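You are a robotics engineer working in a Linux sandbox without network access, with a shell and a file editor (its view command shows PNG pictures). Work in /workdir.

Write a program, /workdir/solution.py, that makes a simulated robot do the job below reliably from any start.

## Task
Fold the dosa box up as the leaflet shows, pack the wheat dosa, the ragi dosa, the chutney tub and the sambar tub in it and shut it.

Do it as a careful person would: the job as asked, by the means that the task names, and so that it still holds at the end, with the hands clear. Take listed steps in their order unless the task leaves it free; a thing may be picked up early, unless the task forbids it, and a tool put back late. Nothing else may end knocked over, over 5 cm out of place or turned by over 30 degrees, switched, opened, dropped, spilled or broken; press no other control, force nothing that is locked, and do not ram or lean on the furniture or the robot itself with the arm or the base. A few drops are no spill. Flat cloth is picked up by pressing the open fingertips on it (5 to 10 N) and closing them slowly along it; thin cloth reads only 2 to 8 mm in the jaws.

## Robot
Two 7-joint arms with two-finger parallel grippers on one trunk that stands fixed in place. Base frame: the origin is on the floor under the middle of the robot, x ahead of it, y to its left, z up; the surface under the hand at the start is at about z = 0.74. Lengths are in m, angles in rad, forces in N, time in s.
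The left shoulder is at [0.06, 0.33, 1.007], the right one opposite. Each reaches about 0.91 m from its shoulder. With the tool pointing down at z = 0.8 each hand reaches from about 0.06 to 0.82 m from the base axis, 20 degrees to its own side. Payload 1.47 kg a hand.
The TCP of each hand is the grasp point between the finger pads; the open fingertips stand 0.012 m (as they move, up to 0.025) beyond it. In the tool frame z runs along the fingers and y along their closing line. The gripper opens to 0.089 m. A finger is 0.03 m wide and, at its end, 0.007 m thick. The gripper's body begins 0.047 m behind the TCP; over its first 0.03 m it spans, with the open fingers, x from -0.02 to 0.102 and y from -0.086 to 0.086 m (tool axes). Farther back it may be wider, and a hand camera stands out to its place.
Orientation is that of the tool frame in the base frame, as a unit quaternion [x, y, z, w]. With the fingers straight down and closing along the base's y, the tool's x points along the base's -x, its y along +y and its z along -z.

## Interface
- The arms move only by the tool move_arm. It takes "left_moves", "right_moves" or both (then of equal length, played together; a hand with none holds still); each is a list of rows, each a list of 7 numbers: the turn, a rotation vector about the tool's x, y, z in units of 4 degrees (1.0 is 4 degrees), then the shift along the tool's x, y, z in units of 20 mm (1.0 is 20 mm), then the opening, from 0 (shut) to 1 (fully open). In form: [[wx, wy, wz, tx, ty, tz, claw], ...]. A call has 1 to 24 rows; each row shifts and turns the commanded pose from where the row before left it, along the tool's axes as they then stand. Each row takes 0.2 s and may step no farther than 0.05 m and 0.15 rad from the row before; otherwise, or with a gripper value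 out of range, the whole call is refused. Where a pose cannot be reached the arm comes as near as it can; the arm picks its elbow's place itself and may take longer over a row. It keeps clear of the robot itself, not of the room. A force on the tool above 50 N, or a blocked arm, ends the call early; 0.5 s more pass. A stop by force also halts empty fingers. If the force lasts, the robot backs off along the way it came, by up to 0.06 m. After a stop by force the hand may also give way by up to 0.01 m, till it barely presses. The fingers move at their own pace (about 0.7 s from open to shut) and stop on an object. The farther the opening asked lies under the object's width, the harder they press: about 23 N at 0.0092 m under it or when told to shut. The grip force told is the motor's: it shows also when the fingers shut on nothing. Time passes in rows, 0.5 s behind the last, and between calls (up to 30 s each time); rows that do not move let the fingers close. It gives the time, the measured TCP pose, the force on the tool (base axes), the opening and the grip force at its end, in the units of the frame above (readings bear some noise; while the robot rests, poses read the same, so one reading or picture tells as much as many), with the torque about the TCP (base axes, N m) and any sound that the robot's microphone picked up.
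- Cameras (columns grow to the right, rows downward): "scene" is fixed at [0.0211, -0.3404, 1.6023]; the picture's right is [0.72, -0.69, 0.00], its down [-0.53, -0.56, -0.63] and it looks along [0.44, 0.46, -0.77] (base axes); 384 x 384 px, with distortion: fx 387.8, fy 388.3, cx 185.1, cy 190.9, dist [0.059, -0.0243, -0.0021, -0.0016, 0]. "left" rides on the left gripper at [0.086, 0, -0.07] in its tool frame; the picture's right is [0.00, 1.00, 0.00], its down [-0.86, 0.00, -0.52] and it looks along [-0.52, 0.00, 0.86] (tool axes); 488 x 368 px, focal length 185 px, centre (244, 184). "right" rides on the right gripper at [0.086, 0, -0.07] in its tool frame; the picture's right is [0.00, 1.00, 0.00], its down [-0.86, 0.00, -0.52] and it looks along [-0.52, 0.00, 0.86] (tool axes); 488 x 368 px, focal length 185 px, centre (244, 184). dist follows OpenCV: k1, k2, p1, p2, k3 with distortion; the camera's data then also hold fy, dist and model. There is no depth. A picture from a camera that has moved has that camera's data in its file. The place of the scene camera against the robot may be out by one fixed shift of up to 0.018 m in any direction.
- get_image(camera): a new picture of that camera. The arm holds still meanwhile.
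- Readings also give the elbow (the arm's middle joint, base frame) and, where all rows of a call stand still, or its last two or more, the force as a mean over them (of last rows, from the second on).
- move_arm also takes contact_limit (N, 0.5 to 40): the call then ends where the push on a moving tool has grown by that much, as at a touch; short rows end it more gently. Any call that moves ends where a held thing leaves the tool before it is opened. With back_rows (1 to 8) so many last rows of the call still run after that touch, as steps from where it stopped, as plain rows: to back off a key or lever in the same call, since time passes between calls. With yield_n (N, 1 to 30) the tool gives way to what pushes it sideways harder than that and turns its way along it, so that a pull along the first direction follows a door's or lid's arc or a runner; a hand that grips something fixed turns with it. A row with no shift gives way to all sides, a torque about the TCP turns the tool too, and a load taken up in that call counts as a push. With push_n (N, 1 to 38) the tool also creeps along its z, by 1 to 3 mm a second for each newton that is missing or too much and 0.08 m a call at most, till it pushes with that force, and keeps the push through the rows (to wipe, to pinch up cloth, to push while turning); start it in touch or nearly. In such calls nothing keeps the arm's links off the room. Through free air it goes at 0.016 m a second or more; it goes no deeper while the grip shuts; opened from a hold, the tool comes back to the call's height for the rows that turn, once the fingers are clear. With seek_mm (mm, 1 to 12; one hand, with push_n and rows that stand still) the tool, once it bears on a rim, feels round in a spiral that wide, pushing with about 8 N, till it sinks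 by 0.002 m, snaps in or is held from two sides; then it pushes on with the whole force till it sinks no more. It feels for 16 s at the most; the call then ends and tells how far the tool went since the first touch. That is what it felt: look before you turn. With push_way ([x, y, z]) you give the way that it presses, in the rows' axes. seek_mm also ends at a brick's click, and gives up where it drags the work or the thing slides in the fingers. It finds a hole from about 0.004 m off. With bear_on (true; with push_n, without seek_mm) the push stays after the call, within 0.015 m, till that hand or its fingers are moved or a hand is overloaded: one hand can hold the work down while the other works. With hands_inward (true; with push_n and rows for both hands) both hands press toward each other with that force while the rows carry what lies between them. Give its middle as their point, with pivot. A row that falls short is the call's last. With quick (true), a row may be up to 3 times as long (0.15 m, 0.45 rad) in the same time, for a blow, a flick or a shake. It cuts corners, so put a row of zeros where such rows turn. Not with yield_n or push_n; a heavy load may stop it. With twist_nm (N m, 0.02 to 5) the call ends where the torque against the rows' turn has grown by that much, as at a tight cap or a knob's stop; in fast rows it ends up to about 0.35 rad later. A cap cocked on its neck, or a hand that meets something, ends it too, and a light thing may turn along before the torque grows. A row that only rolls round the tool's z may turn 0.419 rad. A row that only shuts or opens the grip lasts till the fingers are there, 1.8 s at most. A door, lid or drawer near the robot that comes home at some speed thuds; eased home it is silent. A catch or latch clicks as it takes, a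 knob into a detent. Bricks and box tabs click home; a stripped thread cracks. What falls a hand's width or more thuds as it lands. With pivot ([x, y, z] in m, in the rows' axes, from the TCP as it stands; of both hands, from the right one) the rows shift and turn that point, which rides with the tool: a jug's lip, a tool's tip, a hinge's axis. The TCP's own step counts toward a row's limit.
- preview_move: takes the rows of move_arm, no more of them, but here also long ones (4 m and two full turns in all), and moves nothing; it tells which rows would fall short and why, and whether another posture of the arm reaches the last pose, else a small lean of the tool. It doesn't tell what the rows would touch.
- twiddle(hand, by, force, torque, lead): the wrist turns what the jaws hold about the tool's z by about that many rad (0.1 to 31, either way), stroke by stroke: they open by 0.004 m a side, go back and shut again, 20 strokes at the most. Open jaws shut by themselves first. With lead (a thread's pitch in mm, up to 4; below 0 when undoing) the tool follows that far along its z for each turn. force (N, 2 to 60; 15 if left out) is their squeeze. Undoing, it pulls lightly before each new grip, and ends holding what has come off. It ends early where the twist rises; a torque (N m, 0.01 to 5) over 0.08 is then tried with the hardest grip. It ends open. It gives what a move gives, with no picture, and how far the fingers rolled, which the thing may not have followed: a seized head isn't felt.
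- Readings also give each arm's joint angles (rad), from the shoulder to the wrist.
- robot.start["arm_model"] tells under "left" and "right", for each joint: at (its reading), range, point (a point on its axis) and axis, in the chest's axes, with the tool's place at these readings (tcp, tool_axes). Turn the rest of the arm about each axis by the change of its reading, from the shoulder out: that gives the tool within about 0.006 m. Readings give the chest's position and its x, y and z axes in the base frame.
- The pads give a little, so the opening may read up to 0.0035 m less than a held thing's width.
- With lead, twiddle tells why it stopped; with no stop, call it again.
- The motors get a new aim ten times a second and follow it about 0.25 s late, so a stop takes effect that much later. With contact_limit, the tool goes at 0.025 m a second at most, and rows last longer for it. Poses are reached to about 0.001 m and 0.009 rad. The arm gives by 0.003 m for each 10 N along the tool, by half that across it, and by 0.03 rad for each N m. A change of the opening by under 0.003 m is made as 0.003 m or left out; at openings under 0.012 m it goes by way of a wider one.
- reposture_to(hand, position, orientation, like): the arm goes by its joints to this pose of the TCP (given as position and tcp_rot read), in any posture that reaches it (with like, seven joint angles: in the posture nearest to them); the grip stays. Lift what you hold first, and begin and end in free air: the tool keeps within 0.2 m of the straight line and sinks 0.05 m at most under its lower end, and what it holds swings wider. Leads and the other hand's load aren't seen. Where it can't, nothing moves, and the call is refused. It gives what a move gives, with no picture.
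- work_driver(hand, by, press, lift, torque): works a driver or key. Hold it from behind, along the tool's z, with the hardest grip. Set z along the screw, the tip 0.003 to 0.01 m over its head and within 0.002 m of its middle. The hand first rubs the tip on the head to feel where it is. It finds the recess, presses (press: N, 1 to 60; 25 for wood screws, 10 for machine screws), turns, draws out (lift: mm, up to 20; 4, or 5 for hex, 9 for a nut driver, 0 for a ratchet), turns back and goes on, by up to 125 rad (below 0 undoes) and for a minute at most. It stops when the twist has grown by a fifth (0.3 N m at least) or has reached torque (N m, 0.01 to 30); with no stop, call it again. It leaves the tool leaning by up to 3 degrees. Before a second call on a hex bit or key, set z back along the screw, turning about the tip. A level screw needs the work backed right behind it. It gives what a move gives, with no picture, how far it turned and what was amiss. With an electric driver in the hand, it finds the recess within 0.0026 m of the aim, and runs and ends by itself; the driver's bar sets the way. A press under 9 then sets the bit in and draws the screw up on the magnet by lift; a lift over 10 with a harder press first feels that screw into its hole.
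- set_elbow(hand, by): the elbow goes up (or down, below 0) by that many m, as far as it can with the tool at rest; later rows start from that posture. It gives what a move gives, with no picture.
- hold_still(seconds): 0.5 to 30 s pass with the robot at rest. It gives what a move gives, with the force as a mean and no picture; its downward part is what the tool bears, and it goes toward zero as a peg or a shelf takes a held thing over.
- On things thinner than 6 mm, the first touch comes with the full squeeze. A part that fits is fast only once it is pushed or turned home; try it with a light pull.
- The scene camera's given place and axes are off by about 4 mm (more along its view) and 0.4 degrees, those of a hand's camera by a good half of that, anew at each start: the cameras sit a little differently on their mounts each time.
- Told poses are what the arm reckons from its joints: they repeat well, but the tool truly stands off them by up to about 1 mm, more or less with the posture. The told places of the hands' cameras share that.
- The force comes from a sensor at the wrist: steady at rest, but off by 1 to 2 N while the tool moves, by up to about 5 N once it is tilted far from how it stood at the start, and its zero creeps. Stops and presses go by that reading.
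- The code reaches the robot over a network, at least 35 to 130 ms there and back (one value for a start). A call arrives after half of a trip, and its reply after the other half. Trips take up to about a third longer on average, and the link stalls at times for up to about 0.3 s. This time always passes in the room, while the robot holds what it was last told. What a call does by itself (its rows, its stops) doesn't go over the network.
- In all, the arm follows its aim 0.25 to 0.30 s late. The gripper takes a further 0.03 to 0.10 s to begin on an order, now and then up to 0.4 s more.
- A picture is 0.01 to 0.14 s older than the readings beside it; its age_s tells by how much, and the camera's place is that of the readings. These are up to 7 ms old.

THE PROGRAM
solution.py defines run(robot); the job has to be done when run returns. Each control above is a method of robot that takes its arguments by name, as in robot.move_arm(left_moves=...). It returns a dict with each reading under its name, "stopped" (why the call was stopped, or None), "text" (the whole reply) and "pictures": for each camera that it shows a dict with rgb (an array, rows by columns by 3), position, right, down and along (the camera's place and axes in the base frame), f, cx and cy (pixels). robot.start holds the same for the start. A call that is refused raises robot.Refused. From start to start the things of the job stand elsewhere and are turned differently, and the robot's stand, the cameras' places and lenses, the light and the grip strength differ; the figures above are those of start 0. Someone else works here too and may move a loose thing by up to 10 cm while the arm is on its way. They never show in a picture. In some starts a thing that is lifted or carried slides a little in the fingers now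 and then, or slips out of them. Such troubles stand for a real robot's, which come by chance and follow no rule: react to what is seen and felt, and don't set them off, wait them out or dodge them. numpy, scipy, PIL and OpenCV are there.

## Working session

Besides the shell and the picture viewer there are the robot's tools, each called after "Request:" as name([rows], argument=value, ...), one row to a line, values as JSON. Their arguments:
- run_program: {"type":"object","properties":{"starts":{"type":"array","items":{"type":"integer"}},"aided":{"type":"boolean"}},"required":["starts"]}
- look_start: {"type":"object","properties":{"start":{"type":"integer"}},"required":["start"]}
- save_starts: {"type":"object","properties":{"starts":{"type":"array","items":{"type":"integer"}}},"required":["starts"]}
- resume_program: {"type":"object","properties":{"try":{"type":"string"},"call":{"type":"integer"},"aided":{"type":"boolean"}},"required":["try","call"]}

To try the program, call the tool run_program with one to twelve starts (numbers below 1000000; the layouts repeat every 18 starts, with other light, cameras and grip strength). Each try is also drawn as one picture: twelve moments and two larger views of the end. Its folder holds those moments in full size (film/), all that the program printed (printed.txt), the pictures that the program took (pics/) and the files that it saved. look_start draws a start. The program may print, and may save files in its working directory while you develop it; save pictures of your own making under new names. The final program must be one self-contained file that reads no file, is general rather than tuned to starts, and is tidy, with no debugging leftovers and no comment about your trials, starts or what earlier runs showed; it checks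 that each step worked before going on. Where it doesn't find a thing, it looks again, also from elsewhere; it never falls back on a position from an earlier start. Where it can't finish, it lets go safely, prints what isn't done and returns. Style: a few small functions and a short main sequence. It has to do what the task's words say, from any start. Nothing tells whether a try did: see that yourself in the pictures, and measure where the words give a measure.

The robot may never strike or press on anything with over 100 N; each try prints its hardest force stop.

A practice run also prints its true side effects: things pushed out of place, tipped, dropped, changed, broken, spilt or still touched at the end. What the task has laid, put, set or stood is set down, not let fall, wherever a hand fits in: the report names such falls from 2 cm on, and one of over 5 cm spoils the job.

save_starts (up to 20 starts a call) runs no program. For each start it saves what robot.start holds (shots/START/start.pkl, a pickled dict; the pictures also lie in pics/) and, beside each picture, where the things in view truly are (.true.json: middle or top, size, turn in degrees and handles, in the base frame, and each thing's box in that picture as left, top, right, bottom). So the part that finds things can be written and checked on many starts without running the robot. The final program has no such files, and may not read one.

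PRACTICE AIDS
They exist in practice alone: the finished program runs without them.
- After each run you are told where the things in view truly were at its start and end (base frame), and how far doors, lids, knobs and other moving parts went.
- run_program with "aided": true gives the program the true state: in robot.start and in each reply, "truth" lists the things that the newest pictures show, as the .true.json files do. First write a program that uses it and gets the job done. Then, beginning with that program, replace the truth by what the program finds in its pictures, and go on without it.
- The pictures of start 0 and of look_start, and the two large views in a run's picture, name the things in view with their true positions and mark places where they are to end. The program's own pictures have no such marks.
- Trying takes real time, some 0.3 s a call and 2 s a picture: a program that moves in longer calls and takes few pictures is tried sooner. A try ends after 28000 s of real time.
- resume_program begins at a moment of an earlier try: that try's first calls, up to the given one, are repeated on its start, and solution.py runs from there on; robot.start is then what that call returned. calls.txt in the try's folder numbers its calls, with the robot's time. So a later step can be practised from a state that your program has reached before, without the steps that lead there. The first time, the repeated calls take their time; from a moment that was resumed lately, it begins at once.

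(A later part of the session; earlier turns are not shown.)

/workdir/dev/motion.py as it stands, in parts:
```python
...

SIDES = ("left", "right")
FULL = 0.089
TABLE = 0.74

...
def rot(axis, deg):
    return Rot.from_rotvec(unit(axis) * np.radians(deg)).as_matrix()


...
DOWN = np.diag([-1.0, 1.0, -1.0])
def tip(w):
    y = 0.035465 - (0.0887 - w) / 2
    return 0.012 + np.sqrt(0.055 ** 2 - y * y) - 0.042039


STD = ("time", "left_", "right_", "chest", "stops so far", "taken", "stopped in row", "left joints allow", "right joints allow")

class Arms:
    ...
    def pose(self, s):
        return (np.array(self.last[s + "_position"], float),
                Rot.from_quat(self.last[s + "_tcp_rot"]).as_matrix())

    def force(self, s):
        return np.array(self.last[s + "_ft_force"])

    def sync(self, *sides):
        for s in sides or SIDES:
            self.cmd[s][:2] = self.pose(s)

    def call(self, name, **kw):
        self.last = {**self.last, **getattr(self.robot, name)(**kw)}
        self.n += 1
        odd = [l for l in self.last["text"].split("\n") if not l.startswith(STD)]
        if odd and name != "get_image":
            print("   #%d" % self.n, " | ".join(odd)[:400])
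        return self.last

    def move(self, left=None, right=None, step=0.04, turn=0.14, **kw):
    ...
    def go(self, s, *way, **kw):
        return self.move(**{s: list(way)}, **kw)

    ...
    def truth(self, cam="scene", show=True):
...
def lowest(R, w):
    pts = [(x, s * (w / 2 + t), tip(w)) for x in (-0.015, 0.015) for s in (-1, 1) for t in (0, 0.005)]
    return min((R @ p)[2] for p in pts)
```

View /tmp/a.png

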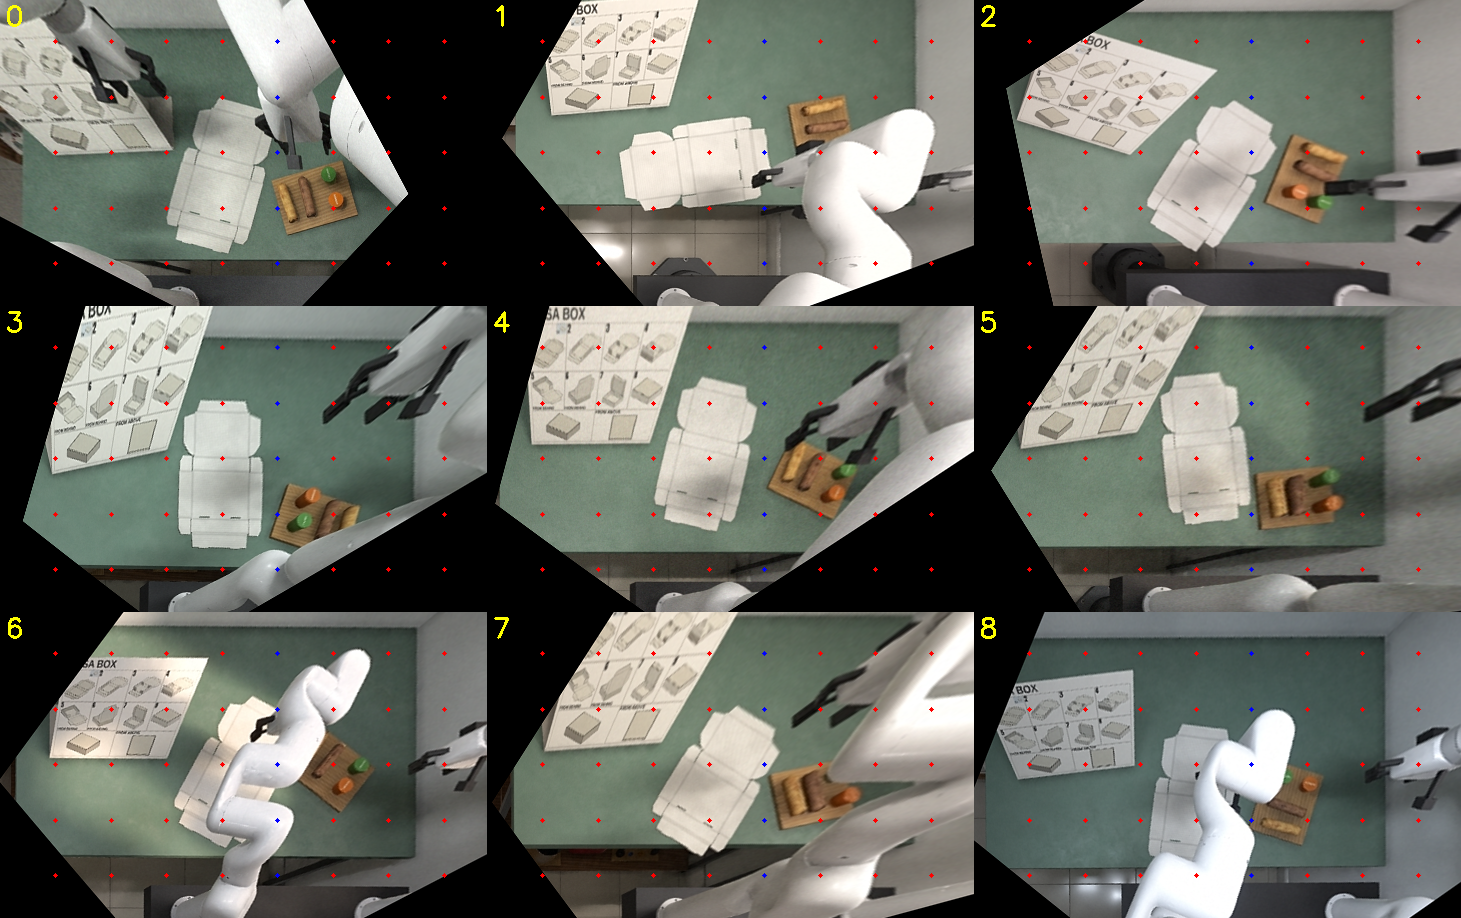

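View /tmp/b.png

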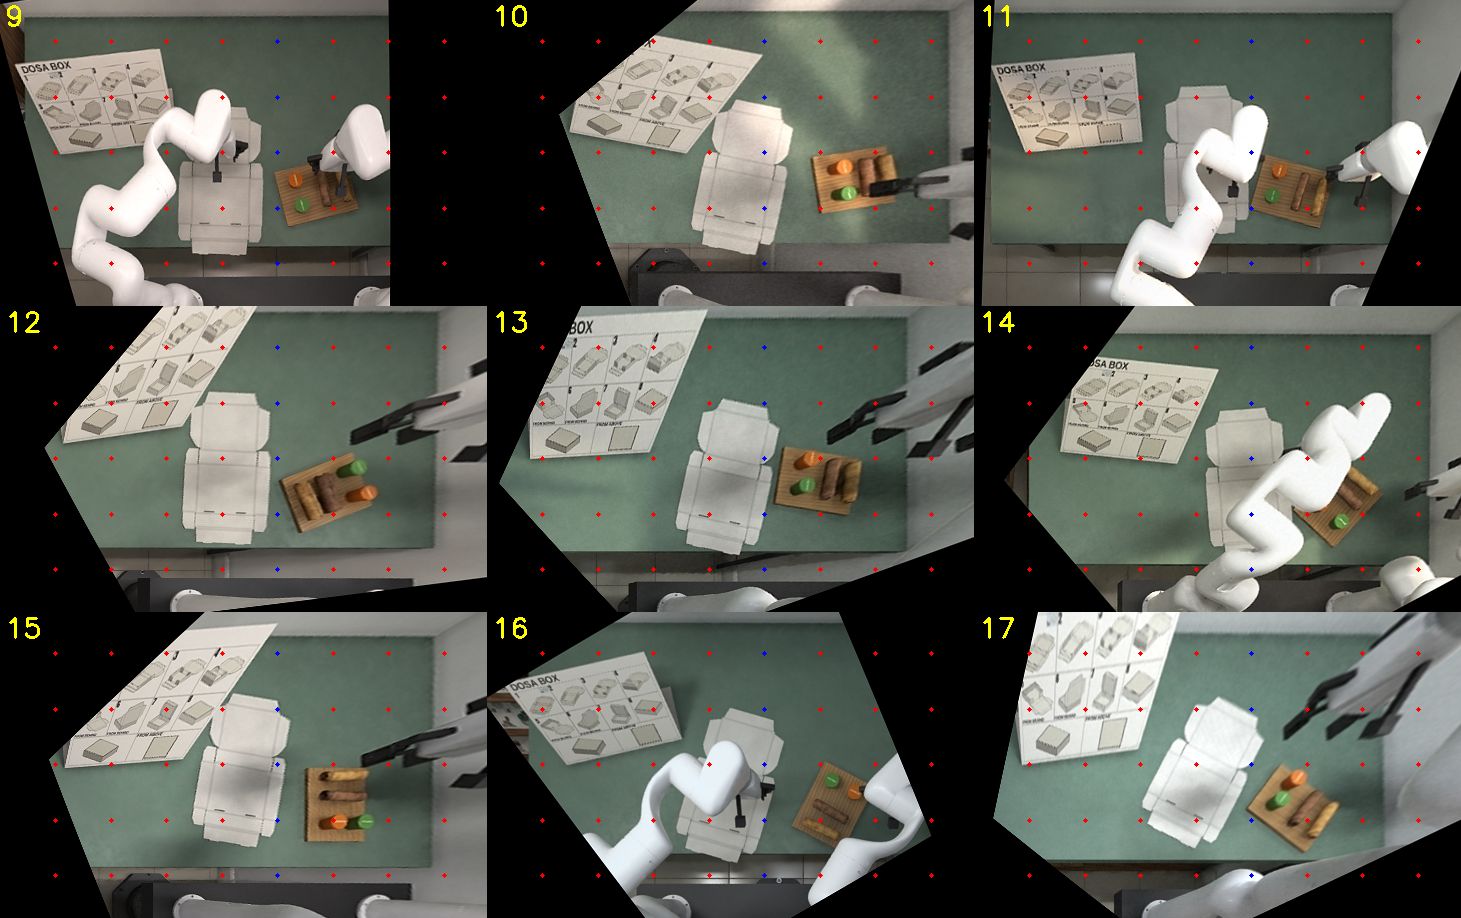

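```bash
cd /workdir
cat > dev/prim.py <<'EOF'


SHOULDER = {"left": np.array([0.06, 0.33, 1.007]), "right": np.array([0.06, -0.33, 1.007])}
OTHER = {"left": "right", "right": "left"}
SIGN = {"left": 1, "right": -1}


def heading(deg):
    return np.array([np.cos(np.radians(deg)), np.sin(np.radians(deg)), 0.0])


def attitude(camera, lean_to=0.0, lean=0.0):
    """Fingers down, camera side toward heading `camera`, wrist leaning toward heading `lean_to`."""
    return rot(heading(lean_to + 90), lean) @ rot(Z, camera + 180) @ DOWN


def split(R):
    """Heading of the camera side and the lean (rotation vector) of an attitude."""
    axis = np.cross(Z, -R[:, 2])
    lean = axis / max(np.linalg.norm(axis), 1e-9) * np.arccos(np.clip(-R[2, 2], -1, 1))
    x = Rot.from_rotvec(-lean).apply(R[:, 0])
    return np.degrees(np.arctan2(x[1], x[0])), lean


def swing(A, s, p, R):
    """Waypoints from the commanded pose to (p, R) that turn the wrist the way its range allows."""
    p0, R0, _ = A.cmd[s]
    (h0, l0), (h1, l1) = split(R0), split(R)
    back = lambda q: np.degrees(np.arctan2(*(SHOULDER[s] - q)[1::-1]))
    j7 = np.degrees(A.last[s + "_joint angles"][6]) * SIGN[s] + 180
    rel0 = j7 + (h0 - back(p0) - j7 + 180) % 360 - 180
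    rel1 = (h1 - back(p)) % 360
    total = rel1 - rel0 + (back(p) - back(p0) + 180) % 360 - 180
    return [(p0 + t * (p - p0), Rot.from_rotvec(l0 + t * (l1 - l0)).as_matrix() @ attitude(h0 + t * total))
            for t in (1 / 3, 2 / 3, 1)]


class Box:
    def __init__(self, centre, yaw):
        self.o = np.array([centre[0], centre[1], TABLE + 0.0003])
        self.yaw = yaw
        self.R = rot(Z, yaw)

    def at(self, u, v, z):
        return self.o + self.R @ [u, v, z]

    def of(self, p):
        return self.R.T @ (p - self.o)

    def att(self, camera, lean_to=0.0, lean=0.0):
        return self.R @ attitude(camera, lean_to, lean)


def true_box(A, cam='scene'):
    b = A.truth(cam)['dosa box']
    return Box(b['centre'], b['yaw'] + 90)


def travel(A, z=0.86, **goals):
    ways = {}
    for s, (p, R, w) in goals.items():
        p0 = A.cmd[s][0]
        ways[s] = [(np.r_[p0[:2], max(p0[2], z)],)]
    A.move(**ways)
    for s, (p, R, w) in goals.items():
        ways[s] = [(*x, w) for x in swing(A, s, np.r_[p[:2], max(p[2], z)], R)] + [(p, R, w)]
    r = A.move(**ways)
    return r


def hold_pose(box, u, v, camera, lean_to, lean, w=0.05):
    R = box.att(camera, lean_to, lean)
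    p = box.at(u, v, 0) - R @ [0, 0, tip(w)]
    p[2] = box.o[2] + 0.003 - lowest(R, w) + 0.002
    return p, R, w


def bear(A, s, force=30):
    A.go(s, (), (), push_n=force, bear_on=True)


def unbear(A, s, dz=0.06):
    A.sync(s)
    A.go(s, (A.cmd[s][0] + dz * Z,))
    A.sync(s)


FORK = 0.03


def fork(box, hinge, out, r, z, lean=0.0, w=FORK):
    """Pose with the fingers' narrow side facing a crease, its lower edge r outside of it and z over the table."""
    R = box.att(out, out, lean)
    return box.at(*hinge, z) + box.R @ heading(out) * r - R @ [-0.015, 0, tip(w)], R, w


def frep(A, s, box, tag):
    p, R = A.pose(s)
    w = A.last[s + '_grip_width']
    print('#%d' % A.n, tag, s[0], np.round(box.of(p + R @ [0, 0, tip(w)]) * 1000, 1), np.round(box.R.T @ A.force(s), 1), 'w %.1f' % (w * 1000),
          'other', np.round(box.R.T @ A.force(OTHER[s]), 1), (A.last['stopped'] or '')[:90])


def lift_edge(A, s, box, hinge, out, length, force, angles):
    A.go(s, fork(box, hinge, out, length + 0.005, -0.005), step=0.001, contact_limit=3)
    p0 = A.pose(s)[0]
    e = box.R @ heading(out)
    A.go(s, (p0 - 0.003 * e + 0.0003 * Z,))
    R = A.cmd[s][1]
    A.go(s, (), (), push_n=force, push_way=[-1, 0, 0]); frep(A, s, box, 'edge')
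    p0 = A.cmd[s][0]
    radial = lambda a: e * np.cos(np.radians(a)) + Z * np.sin(np.radians(a))
    for a, b in zip(angles, angles[1:]):
        way = [(p0 + length * (radial(t) - e),) for t in np.linspace(a, b, 9)[1:]]
        A.go(s, *way, push_n=force, push_way=list(R.T @ -radial(a + 0.3 * (b - a)))); frep(A, s, box, 'arc %d' % b)
    A.sync(s)
EOF
python3 - <<'EOF'
s=open('/workdir/dev/motion.py').read()
s=s.replace('"taken", "stopped in row", ','"taken", ')
s=s.replace('if not l.startswith(STD)]','if not l.startswith(STD) and "as much as was asked" not in l]')
s=s.replace('SIDES = ("left", "right")\n','SIDES = ("left", "right")\nnp.set_printoptions(suppress=True)\n')
open('/workdir/dev/motion.py','w').write(s)
EOF
cat > dev/t6.py <<'EOF'

def run(robot):
    A = Arms(robot)
    box = true_box(A, None)
    for s in ('right', 'left'):
        g = SIGN[s]; h = OTHER[s]
        hinge, out = (0, g * 0.1015), g * 90
        travel(A, 0.9, **{h: hold_pose(box, 0, -g * 0.04, -out, -out, 10), s: fork(box, hinge, out, 0.0535, 0.004)})
        print(A.last['left_joint angles'], A.last['right_joint angles'], A.last['right_elbow'])
        bear(A, h)
        lift_edge(A, s, box, hinge, out, 0.0485, 13, (0, 30, 70))
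        A.truth(s)
        A.go(s, fork(box, hinge, out, 0.040, 0.036), fork(box, hinge, out, 0.052, 0.02, 10), step=0.005); frep(A, s, box, 'rel'); A.truth(s)
        way = [fork(box, hinge, out, 0.02, 0.024, 10), fork(box, hinge, out, 0.0015, 0.034, 10)]
        for a in ((90, 105, 120) if s == 'right' else (120,)):
            r = np.radians(a)
            way.append(fork(box, hinge, out, 0.036 * np.cos(r) + 0.0015 * np.sin(r), 0.0015 + 0.036 * np.sin(r) - 0.0015 * np.cos(r), 10))
            A.go(s, *way, (), step=0.006); frep(A, s, box, 'push %d' % a); A.truth(s)
            A.go(s, fork(box, hinge, out, 0.035, 0.034, 10), step=0.008); frep(A, s, box, 'rel'); A.truth(s)
            way = []
        unbear(A, h)
    A.truth('left')
EOF
cat dev/motion.py dev/prim.py dev/t6.py > solution.py
```

```text
(no output)
```

Request:
run_program(starts=[0], aided=true)

```text
start 0: the program ran to its end; ended at 62 s after 43 calls; force stops 1, the hardest at 50 N; side effects: none; picture: runs/009_start0/film.png
truly, at the start (base frame, m): dosa box middle [0.447, 0.21, 0.741], turned -105.0 degrees; wheat dosa middle [0.412, -0.051, 0.765], turned -161.0 degrees; dosa box inside top [0.448, 0.209, 0.743], turned -105.0 degrees; ragi dosa middle [0.431, -0.118, 0.765], turned -166.0 degrees; chutney tub middle [0.501, -0.195, 0.767], turned -164.0 degrees; sambar tub middle [0.414, -0.221, 0.767], turned -164.0 degrees; dosa box left back ear middle [0.586, 0.302, 0.741], turned to 0.0 degrees (shut 90.0, open 0.0); dosa box back wall middle [0.554, 0.181, 0.741], turned to -0.0 degrees (shut 90.0, open 0.0); dosa box left lid wing middle [0.688, 0.264, 0.741], turned to 0.0 degrees (shut 90.0, open 0.0); dosa box lid middle [0.656, 0.154, 0.741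], turned to 0.0 degrees (shut 90.0, open 0.0); dosa box left side middle [0.479, 0.331, 0.741], turned to 0.0 degrees (shut 90.0, open 0.0); parts board middle [0.438, -0.141, 0.745], turned -164.0 degrees; dosa box right back ear middle [0.521, 0.06, 0.741], turned to 0.0 degrees (shut 90.0, open 0.0); dosa box lid flap middle [0.753, 0.127, 0.741], turned to 0.0 degrees (shut 90.0, open 0.0); dosa box right lid wing middle [0.629, 0.041, 0.741], turned to 0.0 degrees (shut 90.0, open 0.0); dosa box right side middle [0.414, 0.088, 0.741], turned to 0.0 degrees (shut 90.0, open 0.0)
truly, at the end (base frame, m): dosa box middle [0.455, 0.22, 0.742], turned -105.0 degrees; wheat dosa middle [0.412, -0.051, 0.765], turned -161.0 degrees; dosa box inside top [0.456, 0.219, 0.743], turned -105.0 degrees; ragi dosa middle [0.431, -0.118, 0.765], turned -166.0 degrees; chutney tub middle [0.501, -0.195, 0.767], turned -164.0 degrees; sambar tub middle [0.414, -0.221, 0.767], turned -164.0 degrees; dosa box left side middle [0.488, 0.341, 0.742], turned to 0.0 degrees (shut 90.0, open 0.0); dosa box right side middle [0.422, 0.099, 0.744], turned to 6.4 degrees (shut 90.0, open 0.0); dosa box left front ear middle [0.379, 0.37, 0.742], turned to 0.0 degrees (shut 90.0, open 0.0); dosa box left back ear middle [0.594, 0.312, 0.742], turned to 0.0 degrees (shut 90.0, open 0.0); dosa box front wall middle [0.348, 0.249, 0.742], turned to 0.0 degrees (shut 90.0, open 0.0); dosa box back wall middle [0.562, 0.191, 0.742], turned to 0.0 degrees (shut 90.0, open 0.0); dosa box right front ear middle [0.313, 0.128, 0.744], turned to 0.1 degrees (shut 90.0, open 0.0); dosa box right back ear middle [0.528, 0.07, 0.744], turned to 0.0 degrees (shut 90.0, open 0.0); dosa box wall top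 middle [0.321, 0.256, 0.742], turned to -0.0 degrees (shut 90.0, open 0.0); dosa box inner wall middle [0.295, 0.263, 0.742], turned to -0.0 degrees (shut 90.0, open 0.0)
truly, parts that move: dosa box left back ear turns from 90 (shut) to 0 (open) degrees: 0 at the start, 0 to 0 on the way, 0 at the end; dosa box back wall turns from 90 (shut) to 0 (open) degrees: -0 at the start, -0 to -0 on the way, 0 at the end; dosa box left lid wing turns from 90 (shut) to 0 (open) degrees: 0 at the start, 0 to 0 on the way, 0 at the end; dosa box lid turns from 90 (shut) to 0 (open) degrees: 0 at the start, 0 to 0 on the way, 0 at the end; dosa box left side turns from 90 (shut) to 0 (open) degrees: 0 at the start, 0 to 0 on the way, 0 at the end; dosa box right back ear turns from 90 (shut) to 0 (open) degrees: 0 at the start, 0 to 0 on the way, 0 at the end; dosa box lid flap turns from 90 (shut) to 0 (open) degrees: 0 at the start, 0 to 0 on the way, 0 at the end; dosa box right lid wing turns from 90 (shut) to 0 (open) degrees: 0 at the start, 0 to 0 on the way, 0 at the end
] w 30.1 other [-6.8  4.  28.9] 
   #9 stopped in row 3 (left hand): the force on the tool passed its limit at 50 N (the readings are from after the stop); the commanded pose is now the measured one
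#9 arc 70 r [   2.7 -154.3   23. ] [-0.1  0.8  1. ] w 30.1 other [-0.7 -0.3  4.6] stopped in row 3 (left hand): the force on the tool passed its limit at 50 N (the readings
   truth ([0.451, 0.214, 0.741], -105.0, 0) {'right side': 6.4}
#11 rel r [   0.1 -169.3   16.9] [ 0.5 -0.3  0.4] w 30.1 other [-0.8 -0.1  5. ] 
   truth ([0.451, 0.214, 0.741], -105.0, 0) {'right side': 6.4}
#13 push 90 r [   0.6 -118.6   34.7] [ 0.  -0.1  0.1] w 30.1 other [-0.8 -0.6  5. ] 
   truth ([0.451, 0.214, 0.741], -105.0, 0) {'right side': 6.4}
#15 rel r [   0.2 -152.2   31.8] [ 0.2 -0.3  0.5] w 30.1 other [-0.9 -0.4  4.7] 
   truth ([0.451, 0.214, 0.741], -105.0, 0) {'right side': 6.4}
#17 push 105 r [   0.2 -110.1   33.7] [ 0.3 -0.3  0.3] w 30.1 other [-0.5 -0.4  5. ] 
   truth ([0.451, 0.214, 0.741], -105.0, 0) {'right side': 6.4}
#19 rel r [   0.8 -152.5   31.2] [ 0.2 -0.3  0.3] w 30.1 other [-0.7 -0.3  4.8] 
   truth ([0.451, 0.214, 0.741], -105.0, 0) {'right side': 6.4}
#21 push 120 r [   0.5 -101.3   29.5] [ 0.2 -0.3  0.2] w 30.1 other [-0.7 -0.4  4.9] 
   truth ([0.451, 0.214, 0.741], -105.0, 0) {'right side': 6.4}
#23 rel r [   0.6 -153.2   30.6] [ 0.2 -0.6  0.2] w 30.1 other [-0.6 -0.3  5. ] 
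   truth ([0.451, 0.214, 0.741], -105.0, 0) {'right side': 6.4}
[-0.476, 0.272, 0.358, 2.381, -0.182, 0.511, 1.34] [1.161, 0.689, -0.286, 1.731, 0.415, 0.618, 2.461] [0.163, -0.1292, 1.2009]
#31 edge l [  1.  155.7   3.6] [-0.1 -0.1  0.2] w 29.5 other [ -3.4 -10.1  28.1] 
#32 arc 30 l [  0.3 106.4  20.8] [ 0.2 -0.3 -0.1] w 29.5 other [-3.4 -9.9 28.1] 
#33 arc 70 l [ 2.  51.6 14.2] [-1.8  6.3  3.6] w 29.5 other [ -2.6 -11.1  27.3] 
   truth ([0.454, 0.219, 0.741], -105.0, 0) {'right side': 6.4}
#36 rel l [ -1.2 163.5  17.5] [-0.4 -0.6 -0.4] w 29.5 other [-2.7 -8.3 26.7] 
   truth ([0.455, 0.219, 0.741], -105.0, 0) {'right side': 6.4}
#38 push 120 l [-2.1 95.  29.5] [ 0.1 -0.2  0.2] w 29.5 other [-3.1 -8.5 27.4] 
   truth ([0.455, 0.22, 0.741], -105.0, 0) {'right side': 6.4}
#40 rel l [ -1.7 147.4  31.8] [ 0.2 -0.3  0.1] w 29.5 other [-3.  -8.4 27.4] 
   truth ([0.455, 0.22, 0.741], -105.0, 0) {'right side': 6.4}
   #42 stopped in row 2 (right hand): the held thing left the tool; the commanded pose is now the measured one
   truth ([0.455, 0.22, 0.742], -105.0, 0) {'right side': 6.4}
```

```bash
cd /workdir; head -22 $(ls -d runs/* | tail -1)/printed.txt | cut -c1-200
```

```text
   truth ([0.447, 0.21, 0.741], -105.0, 0) {}
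[-0.386, 0.225, 0.51, 2.463, 0.133, 0.513, 1.306] [1.215, 0.475, -0.393, 2.079, 0.297, 0.644, 2.457] [0.14, -0.1711, 1.2462]
#7 edge r [   1.1 -163.9    0.4] [ -1.  -12.7   6.1] w 30.4 other [-7.1  2.2 27.9] 
#8 arc 30 r [   2.3 -158.2   19.4] [  1.2 -14.   -0.1] w 30.1 other [-6.8  4.  28.9] 
   #9 stopped in row 3 (left hand): the force on the tool passed its limit at 50 N (the readings are from after the stop); the commanded pose is now the measured one
#9 arc 70 r [   2.7 -154.3   23. ] [-0.1  0.8  1. ] w 30.1 other [-0.7 -0.3  4.6] stopped in row 3 (left hand): the force on the tool passed its limit at 50 N (the readings
   truth ([0.451, 0.214, 0.741], -105.0, 0) {'right side': 6.4}
#11 rel r [   0.1 -169.3   16.9] [ 0.5 -0.3  0.4] w 30.1 other [-0.8 -0.1  5. ] 
   truth ([0.451, 0.214, 0.741], -105.0, 0) {'right side': 6.4}
#13 push 90 r [   0.6 -118.6   34.7] [ 0.  -0.1  0.1] w 30.1 other [-0.8 -0.6  5. ] 
   truth ([0.451, 0.214, 0.741], -105.0, 0) {'right side': 6.4}
#15 rel r [   0.2 -152.2   31.8] [ 0.2 -0.3  0.5] w 30.1 other [-0.9 -0.4  4.7] 
   truth ([0.451, 0.214, 0.741], -105.0, 0) {'right side': 6.4}
#17 push 105 r [   0.2 -110.1   33.7] [ 0.3 -0.3  0.3] w 30.1 other [-0.5 -0.4  5. ] 
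   truth ([0.451, 0.214, 0.741], -105.0, 0) {'right side': 6.4}
#19 rel r [   0.8 -152.5   31.2] [ 0.2 -0.3  0.3] w 30.1 other [-0.7 -0.3  4.8] 
   truth ([0.451, 0.214, 0.741], -105.0, 0) {'right side': 6.4}
#21 push 120 r [   0.5 -101.3   29.5] [ 0.2 -0.3  0.2] w 30.1 other [-0.7 -0.4  4.9] 
   truth ([0.451, 0.214, 0.741], -105.0, 0) {'right side': 6.4}
#23 rel r [   0.6 -153.2   30.6] [ 0.2 -0.6  0.2] w 30.1 other [-0.6 -0.3  5. ] 
   truth ([0.451, 0.214, 0.741], -105.0, 0) {'right side': 6.4}
[-0.476, 0.272, 0.358, 2.381, -0.182, 0.511, 1.34] [1.161, 0.689, -0.286, 1.731, 0.415, 0.618, 2.461] [0.163, -0.1292, 1.2009]
```

```bash
cd /workdir; ls dev runs; cat dev/motion.py
```

```text
dev:
geo.py
motion.py
prim.py
t1.py
t2.py
t3.py
t4.py
t5.py
t6.py

runs:
002_start0
003_start0
004_start0
005_start0
006_start0
007_start0
008_start0
009_start0
import time
import numpy as np
import cv2
from scipy.spatial.transform import Rotation as Rot

SIDES = ("left", "right")
np.set_printoptions(suppress=True)
FULL = 0.089
TABLE = 0.74


def unit(v):
    v = np.asarray(v, float)
    return v / np.linalg.norm(v)


def rot(axis, deg):
    return Rot.from_rotvec(unit(axis) * np.radians(deg)).as_matrix()


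X, Y, Z = np.eye(3)
DOWN = np.diag([-1.0, 1.0, -1.0])


def tip(w):
    y = 0.035465 - (0.0887 - w) / 2
    return 0.012 + np.sqrt(0.055 ** 2 - y * y) - 0.042039


STD = ("time", "left_", "right_", "chest", "stops so far", "taken", "left joints allow", "right joints allow")


class Arms:
    def __init__(self, robot):
        self.robot = robot
        self.last = robot.start
        self.cmd = {}
        self.n = 0
        for s in SIDES:
            self.cmd[s] = [*self.pose(s), self.last[s + "_grip_width"]]

    def pose(self, s):
        return (np.array(self.last[s + "_position"], float),
                Rot.from_quat(self.last[s + "_tcp_rot"]).as_matrix())

    def force(self, s):
        return np.array(self.last[s + "_ft_force"])

    def sync(self, *sides):
        for s in sides or SIDES:
            self.cmd[s][:2] = self.pose(s)

    def call(self, name, **kw):
        self.last = {**self.last, **getattr(self.robot, name)(**kw)}
        self.n += 1
        odd = [l for l in self.last["text"].split("\n") if not l.startswith(STD) and "as much as was asked" not in l]
        if odd and name != "get_image":
            print("   #%d" % self.n, " | ".join(odd)[:400])
        return self.last

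    def move(self, left=None, right=None, step=0.04, turn=0.14, **kw):
        paths = {s: p for s, p in zip(SIDES, (left, right)) if p}
        cur = {s: list(self.cmd[s]) for s in paths}
        dense = {s: [] for s in paths}
        for k in range(max(len(p) for p in paths.values())):
            goal = {}
            n = 1
            for s, p in paths.items():
                w = p[min(k, len(p) - 1)]
                goal[s] = [cur[s][i] if i >= len(w) or w[i] is None else w[i] for i in range(3)]
                goal[s][0] = np.array(goal[s][0], float)
                ang = Rot.from_matrix(cur[s][1].T @ goal[s][1]).magnitude()
                n = max(n, int(np.ceil(max(np.linalg.norm(goal[s][0] - cur[s][0]) / step, ang / turn) - 1e-6)))
            for s in paths:
                rv = Rot.from_matrix(cur[s][1].T @ goal[s][1]).as_rotvec()
                for i in range(1, n + 1):
                    t = i / n
                    dense[s].append([cur[s][0] + t * (goal[s][0] - cur[s][0]),
                                     cur[s][1] @ Rot.from_rotvec(rv * t).as_matrix(),
                                     cur[s][2] + t * (goal[s][2] - cur[s][2])])
                cur[s] = goal[s]
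        total = len(next(iter(dense.values())))
        for a in range(0, total, 24):
            args = {}
            for s in paths:
                p, r, _ = self.cmd[s]
                rows = []
                for q, t, g in dense[s][a:a + 24]:
                    rows.append([*map(float, np.degrees(Rot.from_matrix(r.T @ t).as_rotvec()) / 4),
                                 *map(float, r.T @ (q - p) / 0.02), float(np.clip(g / FULL, 0, 1))])
                    p, r = q, t
                args[s + "_moves"] = rows
                self.cmd[s] = [p, r, g]
            self.call("move_arm", **args, **kw)
            if self.last["stopped"] or "short" in self.last["text"]:
                self.sync(*paths)
                return self.last["stopped"] or "short"
        return None

    def go(self, s, *way, **kw):
        return self.move(**{s: list(way)}, **kw)

    def look(self, cam):
        return self.call("get_image", camera=cam)["pictures"][cam]

    def rep(self, s, tag=""):
        p, r = self.pose(s)
        print("#%d" % self.n, tag, s[0], "p", np.round(p, 4), "err", np.round((p - self.cmd[s][0]) * 1000, 1),
              np.round(np.degrees(Rot.from_matrix(self.cmd[s][1].T @ r).as_rotvec()), 1), "F", self.force(s),
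              "w", self.last[s + "_grip_width"], self.last[s + "_gripper_force"])

    def truth(self, cam="scene", show=True):
        if cam:
            self.look(cam)
        t = self.last["truth"]
        t = t["things"] if isinstance(t, dict) else t
        T = {x["name"].replace("dosa box ", ""): x for x in t}
        if show:
            b = T.get("dosa box")
            print("   truth", (b["centre"], b["yaw"], b["tilt"]) if b else None,
                  {k: v["now"] for k, v in sorted(T.items()) if "now" in v and abs(v["now"]) > 0.5})
        return T


def lowest(R, w):
    pts = [(x, s * (w / 2 + t), tip(w)) for x in (-0.015, 0.015) for s in (-1, 1) for t in (0, 0.005)]
    return min((R @ p)[2] for p in pts)
```

```bash
cd /workdir; cat dev/prim.py; cat dev/t6.py; cat dev/geo.py
```

```text
SHOULDER = {"left": np.array([0.06, 0.33, 1.007]), "right": np.array([0.06, -0.33, 1.007])}
OTHER = {"left": "right", "right": "left"}
SIGN = {"left": 1, "right": -1}


def heading(deg):
    return np.array([np.cos(np.radians(deg)), np.sin(np.radians(deg)), 0.0])


def attitude(camera, lean_to=0.0, lean=0.0):
    """Fingers down, camera side toward heading `camera`, wrist leaning toward heading `lean_to`."""
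    return rot(heading(lean_to + 90), lean) @ rot(Z, camera + 180) @ DOWN


def split(R):
    """Heading of the camera side and the lean (rotation vector) of an attitude."""
    axis = np.cross(Z, -R[:, 2])
    lean = axis / max(np.linalg.norm(axis), 1e-9) * np.arccos(np.clip(-R[2, 2], -1, 1))
    x = Rot.from_rotvec(-lean).apply(R[:, 0])
    return np.degrees(np.arctan2(x[1], x[0])), lean


def swing(A, s, p, R):
    """Waypoints from the commanded pose to (p, R) that turn the wrist the way its range allows."""
    p0, R0, _ = A.cmd[s]
    (h0, l0), (h1, l1) = split(R0), split(R)
    back = lambda q: np.degrees(np.arctan2(*(SHOULDER[s] - q)[1::-1]))
    j7 = np.degrees(A.last[s + "_joint angles"][6]) * SIGN[s] + 180
    rel0 = j7 + (h0 - back(p0) - j7 + 180) % 360 - 180
    rel1 = (h1 - back(p)) % 360
    total = rel1 - rel0 + (back(p) - back(p0) + 180) % 360 - 180
    return [(p0 + t * (p - p0), Rot.from_rotvec(l0 + t * (l1 - l0)).as_matrix() @ attitude(h0 + t * total))
            for t in (1 / 3, 2 / 3, 1)]


class Box:
    def __init__(self, centre, yaw):
        self.o = np.array([centre[0], centre[1], TABLE + 0.0003])
        self.yaw = yaw
        self.R = rot(Z, yaw)

    def at(self, u, v, z):
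        return self.o + self.R @ [u, v, z]

    def of(self, p):
        return self.R.T @ (p - self.o)

    def att(self, camera, lean_to=0.0, lean=0.0):
        return self.R @ attitude(camera, lean_to, lean)


def true_box(A, cam='scene'):
    b = A.truth(cam)['dosa box']
    return Box(b['centre'], b['yaw'] + 90)


def travel(A, z=0.86, **goals):
    ways = {}
    for s, (p, R, w) in goals.items():
        p0 = A.cmd[s][0]
        ways[s] = [(np.r_[p0[:2], max(p0[2], z)],)]
    A.move(**ways)
    for s, (p, R, w) in goals.items():
        ways[s] = [(*x, w) for x in swing(A, s, np.r_[p[:2], max(p[2], z)], R)] + [(p, R, w)]
    r = A.move(**ways)
    return r


def hold_pose(box, u, v, camera, lean_to, lean, w=0.05):
    R = box.att(camera, lean_to, lean)
    p = box.at(u, v, 0) - R @ [0, 0, tip(w)]
    p[2] = box.o[2] + 0.003 - lowest(R, w) + 0.002
    return p, R, w


def bear(A, s, force=30):
    A.go(s, (), (), push_n=force, bear_on=True)


def unbear(A, s, dz=0.06):
    A.sync(s)
    A.go(s, (A.cmd[s][0] + dz * Z,))
    A.sync(s)


FORK = 0.03


def fork(box, hinge, out, r, z, lean=0.0, w=FORK):
    """Pose with the fingers' narrow side facing a crease, its lower edge r outside of it and z over the table."""
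    R = box.att(out, out, lean)
    return box.at(*hinge, z) + box.R @ heading(out) * r - R @ [-0.015, 0, tip(w)], R, w


def frep(A, s, box, tag):
    p, R = A.pose(s)
    w = A.last[s + '_grip_width']
    print('#%d' % A.n, tag, s[0], np.round(box.of(p + R @ [0, 0, tip(w)]) * 1000, 1), np.round(box.R.T @ A.force(s), 1), 'w %.1f' % (w * 1000),
          'other', np.round(box.R.T @ A.force(OTHER[s]), 1), (A.last['stopped'] or '')[:90])


def lift_edge(A, s, box, hinge, out, length, force, angles):
    A.go(s, fork(box, hinge, out, length + 0.005, -0.005), step=0.001, contact_limit=3)
    p0 = A.pose(s)[0]
    e = box.R @ heading(out)
    A.go(s, (p0 - 0.003 * e + 0.0003 * Z,))
    R = A.cmd[s][1]
    A.go(s, (), (), push_n=force, push_way=[-1, 0, 0]); frep(A, s, box, 'edge')
    p0 = A.cmd[s][0]
    radial = lambda a: e * np.cos(np.radians(a)) + Z * np.sin(np.radians(a))
    for a, b in zip(angles, angles[1:]):
        way = [(p0 + length * (radial(t) - e),) for t in np.linspace(a, b, 9)[1:]]
        A.go(s, *way, push_n=force, push_way=list(R.T @ -radial(a + 0.3 * (b - a)))); frep(A, s, box, 'arc %d' % b)
    A.sync(s)

def run(robot):
    A = Arms(robot)
    box = true_box(A, None)
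    for s in ('right', 'left'):
        g = SIGN[s]; h = OTHER[s]
        hinge, out = (0, g * 0.1015), g * 90
        travel(A, 0.9, **{h: hold_pose(box, 0, -g * 0.04, -out, -out, 10), s: fork(box, hinge, out, 0.0535, 0.004)})
        print(A.last['left_joint angles'], A.last['right_joint angles'], A.last['right_elbow'])
        bear(A, h)
        lift_edge(A, s, box, hinge, out, 0.0485, 13, (0, 30, 70))
        A.truth(s)
        A.go(s, fork(box, hinge, out, 0.040, 0.036), fork(box, hinge, out, 0.052, 0.02, 10), step=0.005); frep(A, s, box, 'rel'); A.truth(s)
        way = [fork(box, hinge, out, 0.02, 0.024, 10), fork(box, hinge, out, 0.0015, 0.034, 10)]
        for a in ((90, 105, 120) if s == 'right' else (120,)):
            r = np.radians(a)
            way.append(fork(box, hinge, out, 0.036 * np.cos(r) + 0.0015 * np.sin(r), 0.0015 + 0.036 * np.sin(r) - 0.0015 * np.cos(r), 10))
            A.go(s, *way, (), step=0.006); frep(A, s, box, 'push %d' % a); A.truth(s)
            A.go(s, fork(box, hinge, out, 0.035, 0.034, 10), step=0.008); frep(A, s, box, 'rel'); A.truth(s)
            way = []
        unbear(A, h)
    A.truth('left')
import numpy as np, cv2, json, pickle
def project(cam,P):
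    P=np.atleast_2d(P)-np.array(cam['position'])
    x=P@np.array(cam['right']);y=P@np.array(cam['down']);z=P@np.array(cam['along'])
    x=x/z;y=y/z
    if 'dist' in cam:
        k1,k2,p1,p2,k3=cam['dist'];r=x*x+y*y;g=1+k1*r+k2*r*r+k3*r**3
        x,y=x*g+2*p1*x*y+p2*(r+2*x*x),y*g+p1*(r+2*y*y)+2*p2*x*y
    return np.c_[cam['f']*x+cam['cx'],cam.get('fy',cam['f'])*y+cam['cy']]
def ray(cam,uv):
    uv=np.atleast_2d(np.array(uv,float))
    K=np.array([[cam['f'],0,cam['cx']],[0,cam.get('fy',cam['f']),cam['cy']],[0,0,1]])
    n=cv2.undistortPoints(uv[:,None],K,np.array(cam.get('dist',np.zeros(5)),float))[:,0]
    return n[:,:1]*np.array(cam['right'])+n[:,1:]*np.array(cam['down'])+np.array(cam['along'])
def back(cam,uv,z):
    d=ray(cam,uv);p=np.array(cam['position'])
    return p+d*((z-p[2])/d[:,2:])
def load(path):
    c=json.load(open(path.replace('.png','.json')));c['bgr']=cv2.imread(path);return c
def ortho(cam,org,yaw,xr,yr,res,z):
    xs=np.arange(xr[0],xr[1],res);ys=np.arange(yr[1],yr[0],-res)
    X,Y=np.meshgrid(xs,ys);c,s=np.cos(yaw),np.sin(yaw)
    P=np.c_[org[0]+c*X.ravel()-s*Y.ravel(),org[1]+s*X.ravel()+c*Y.ravel(),np.full(X.size,z)]
    uv=project(cam,P).astype(np.float32)
    bad=((P-np.array(cam['position']))@np.array(cam['along']))<0.01
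    uv[bad]=-10
    return cv2.remap(cam['bgr'],uv[:,0].reshape(X.shape),uv[:,1].reshape(X.shape),cv2.INTER_CUBIC)
```

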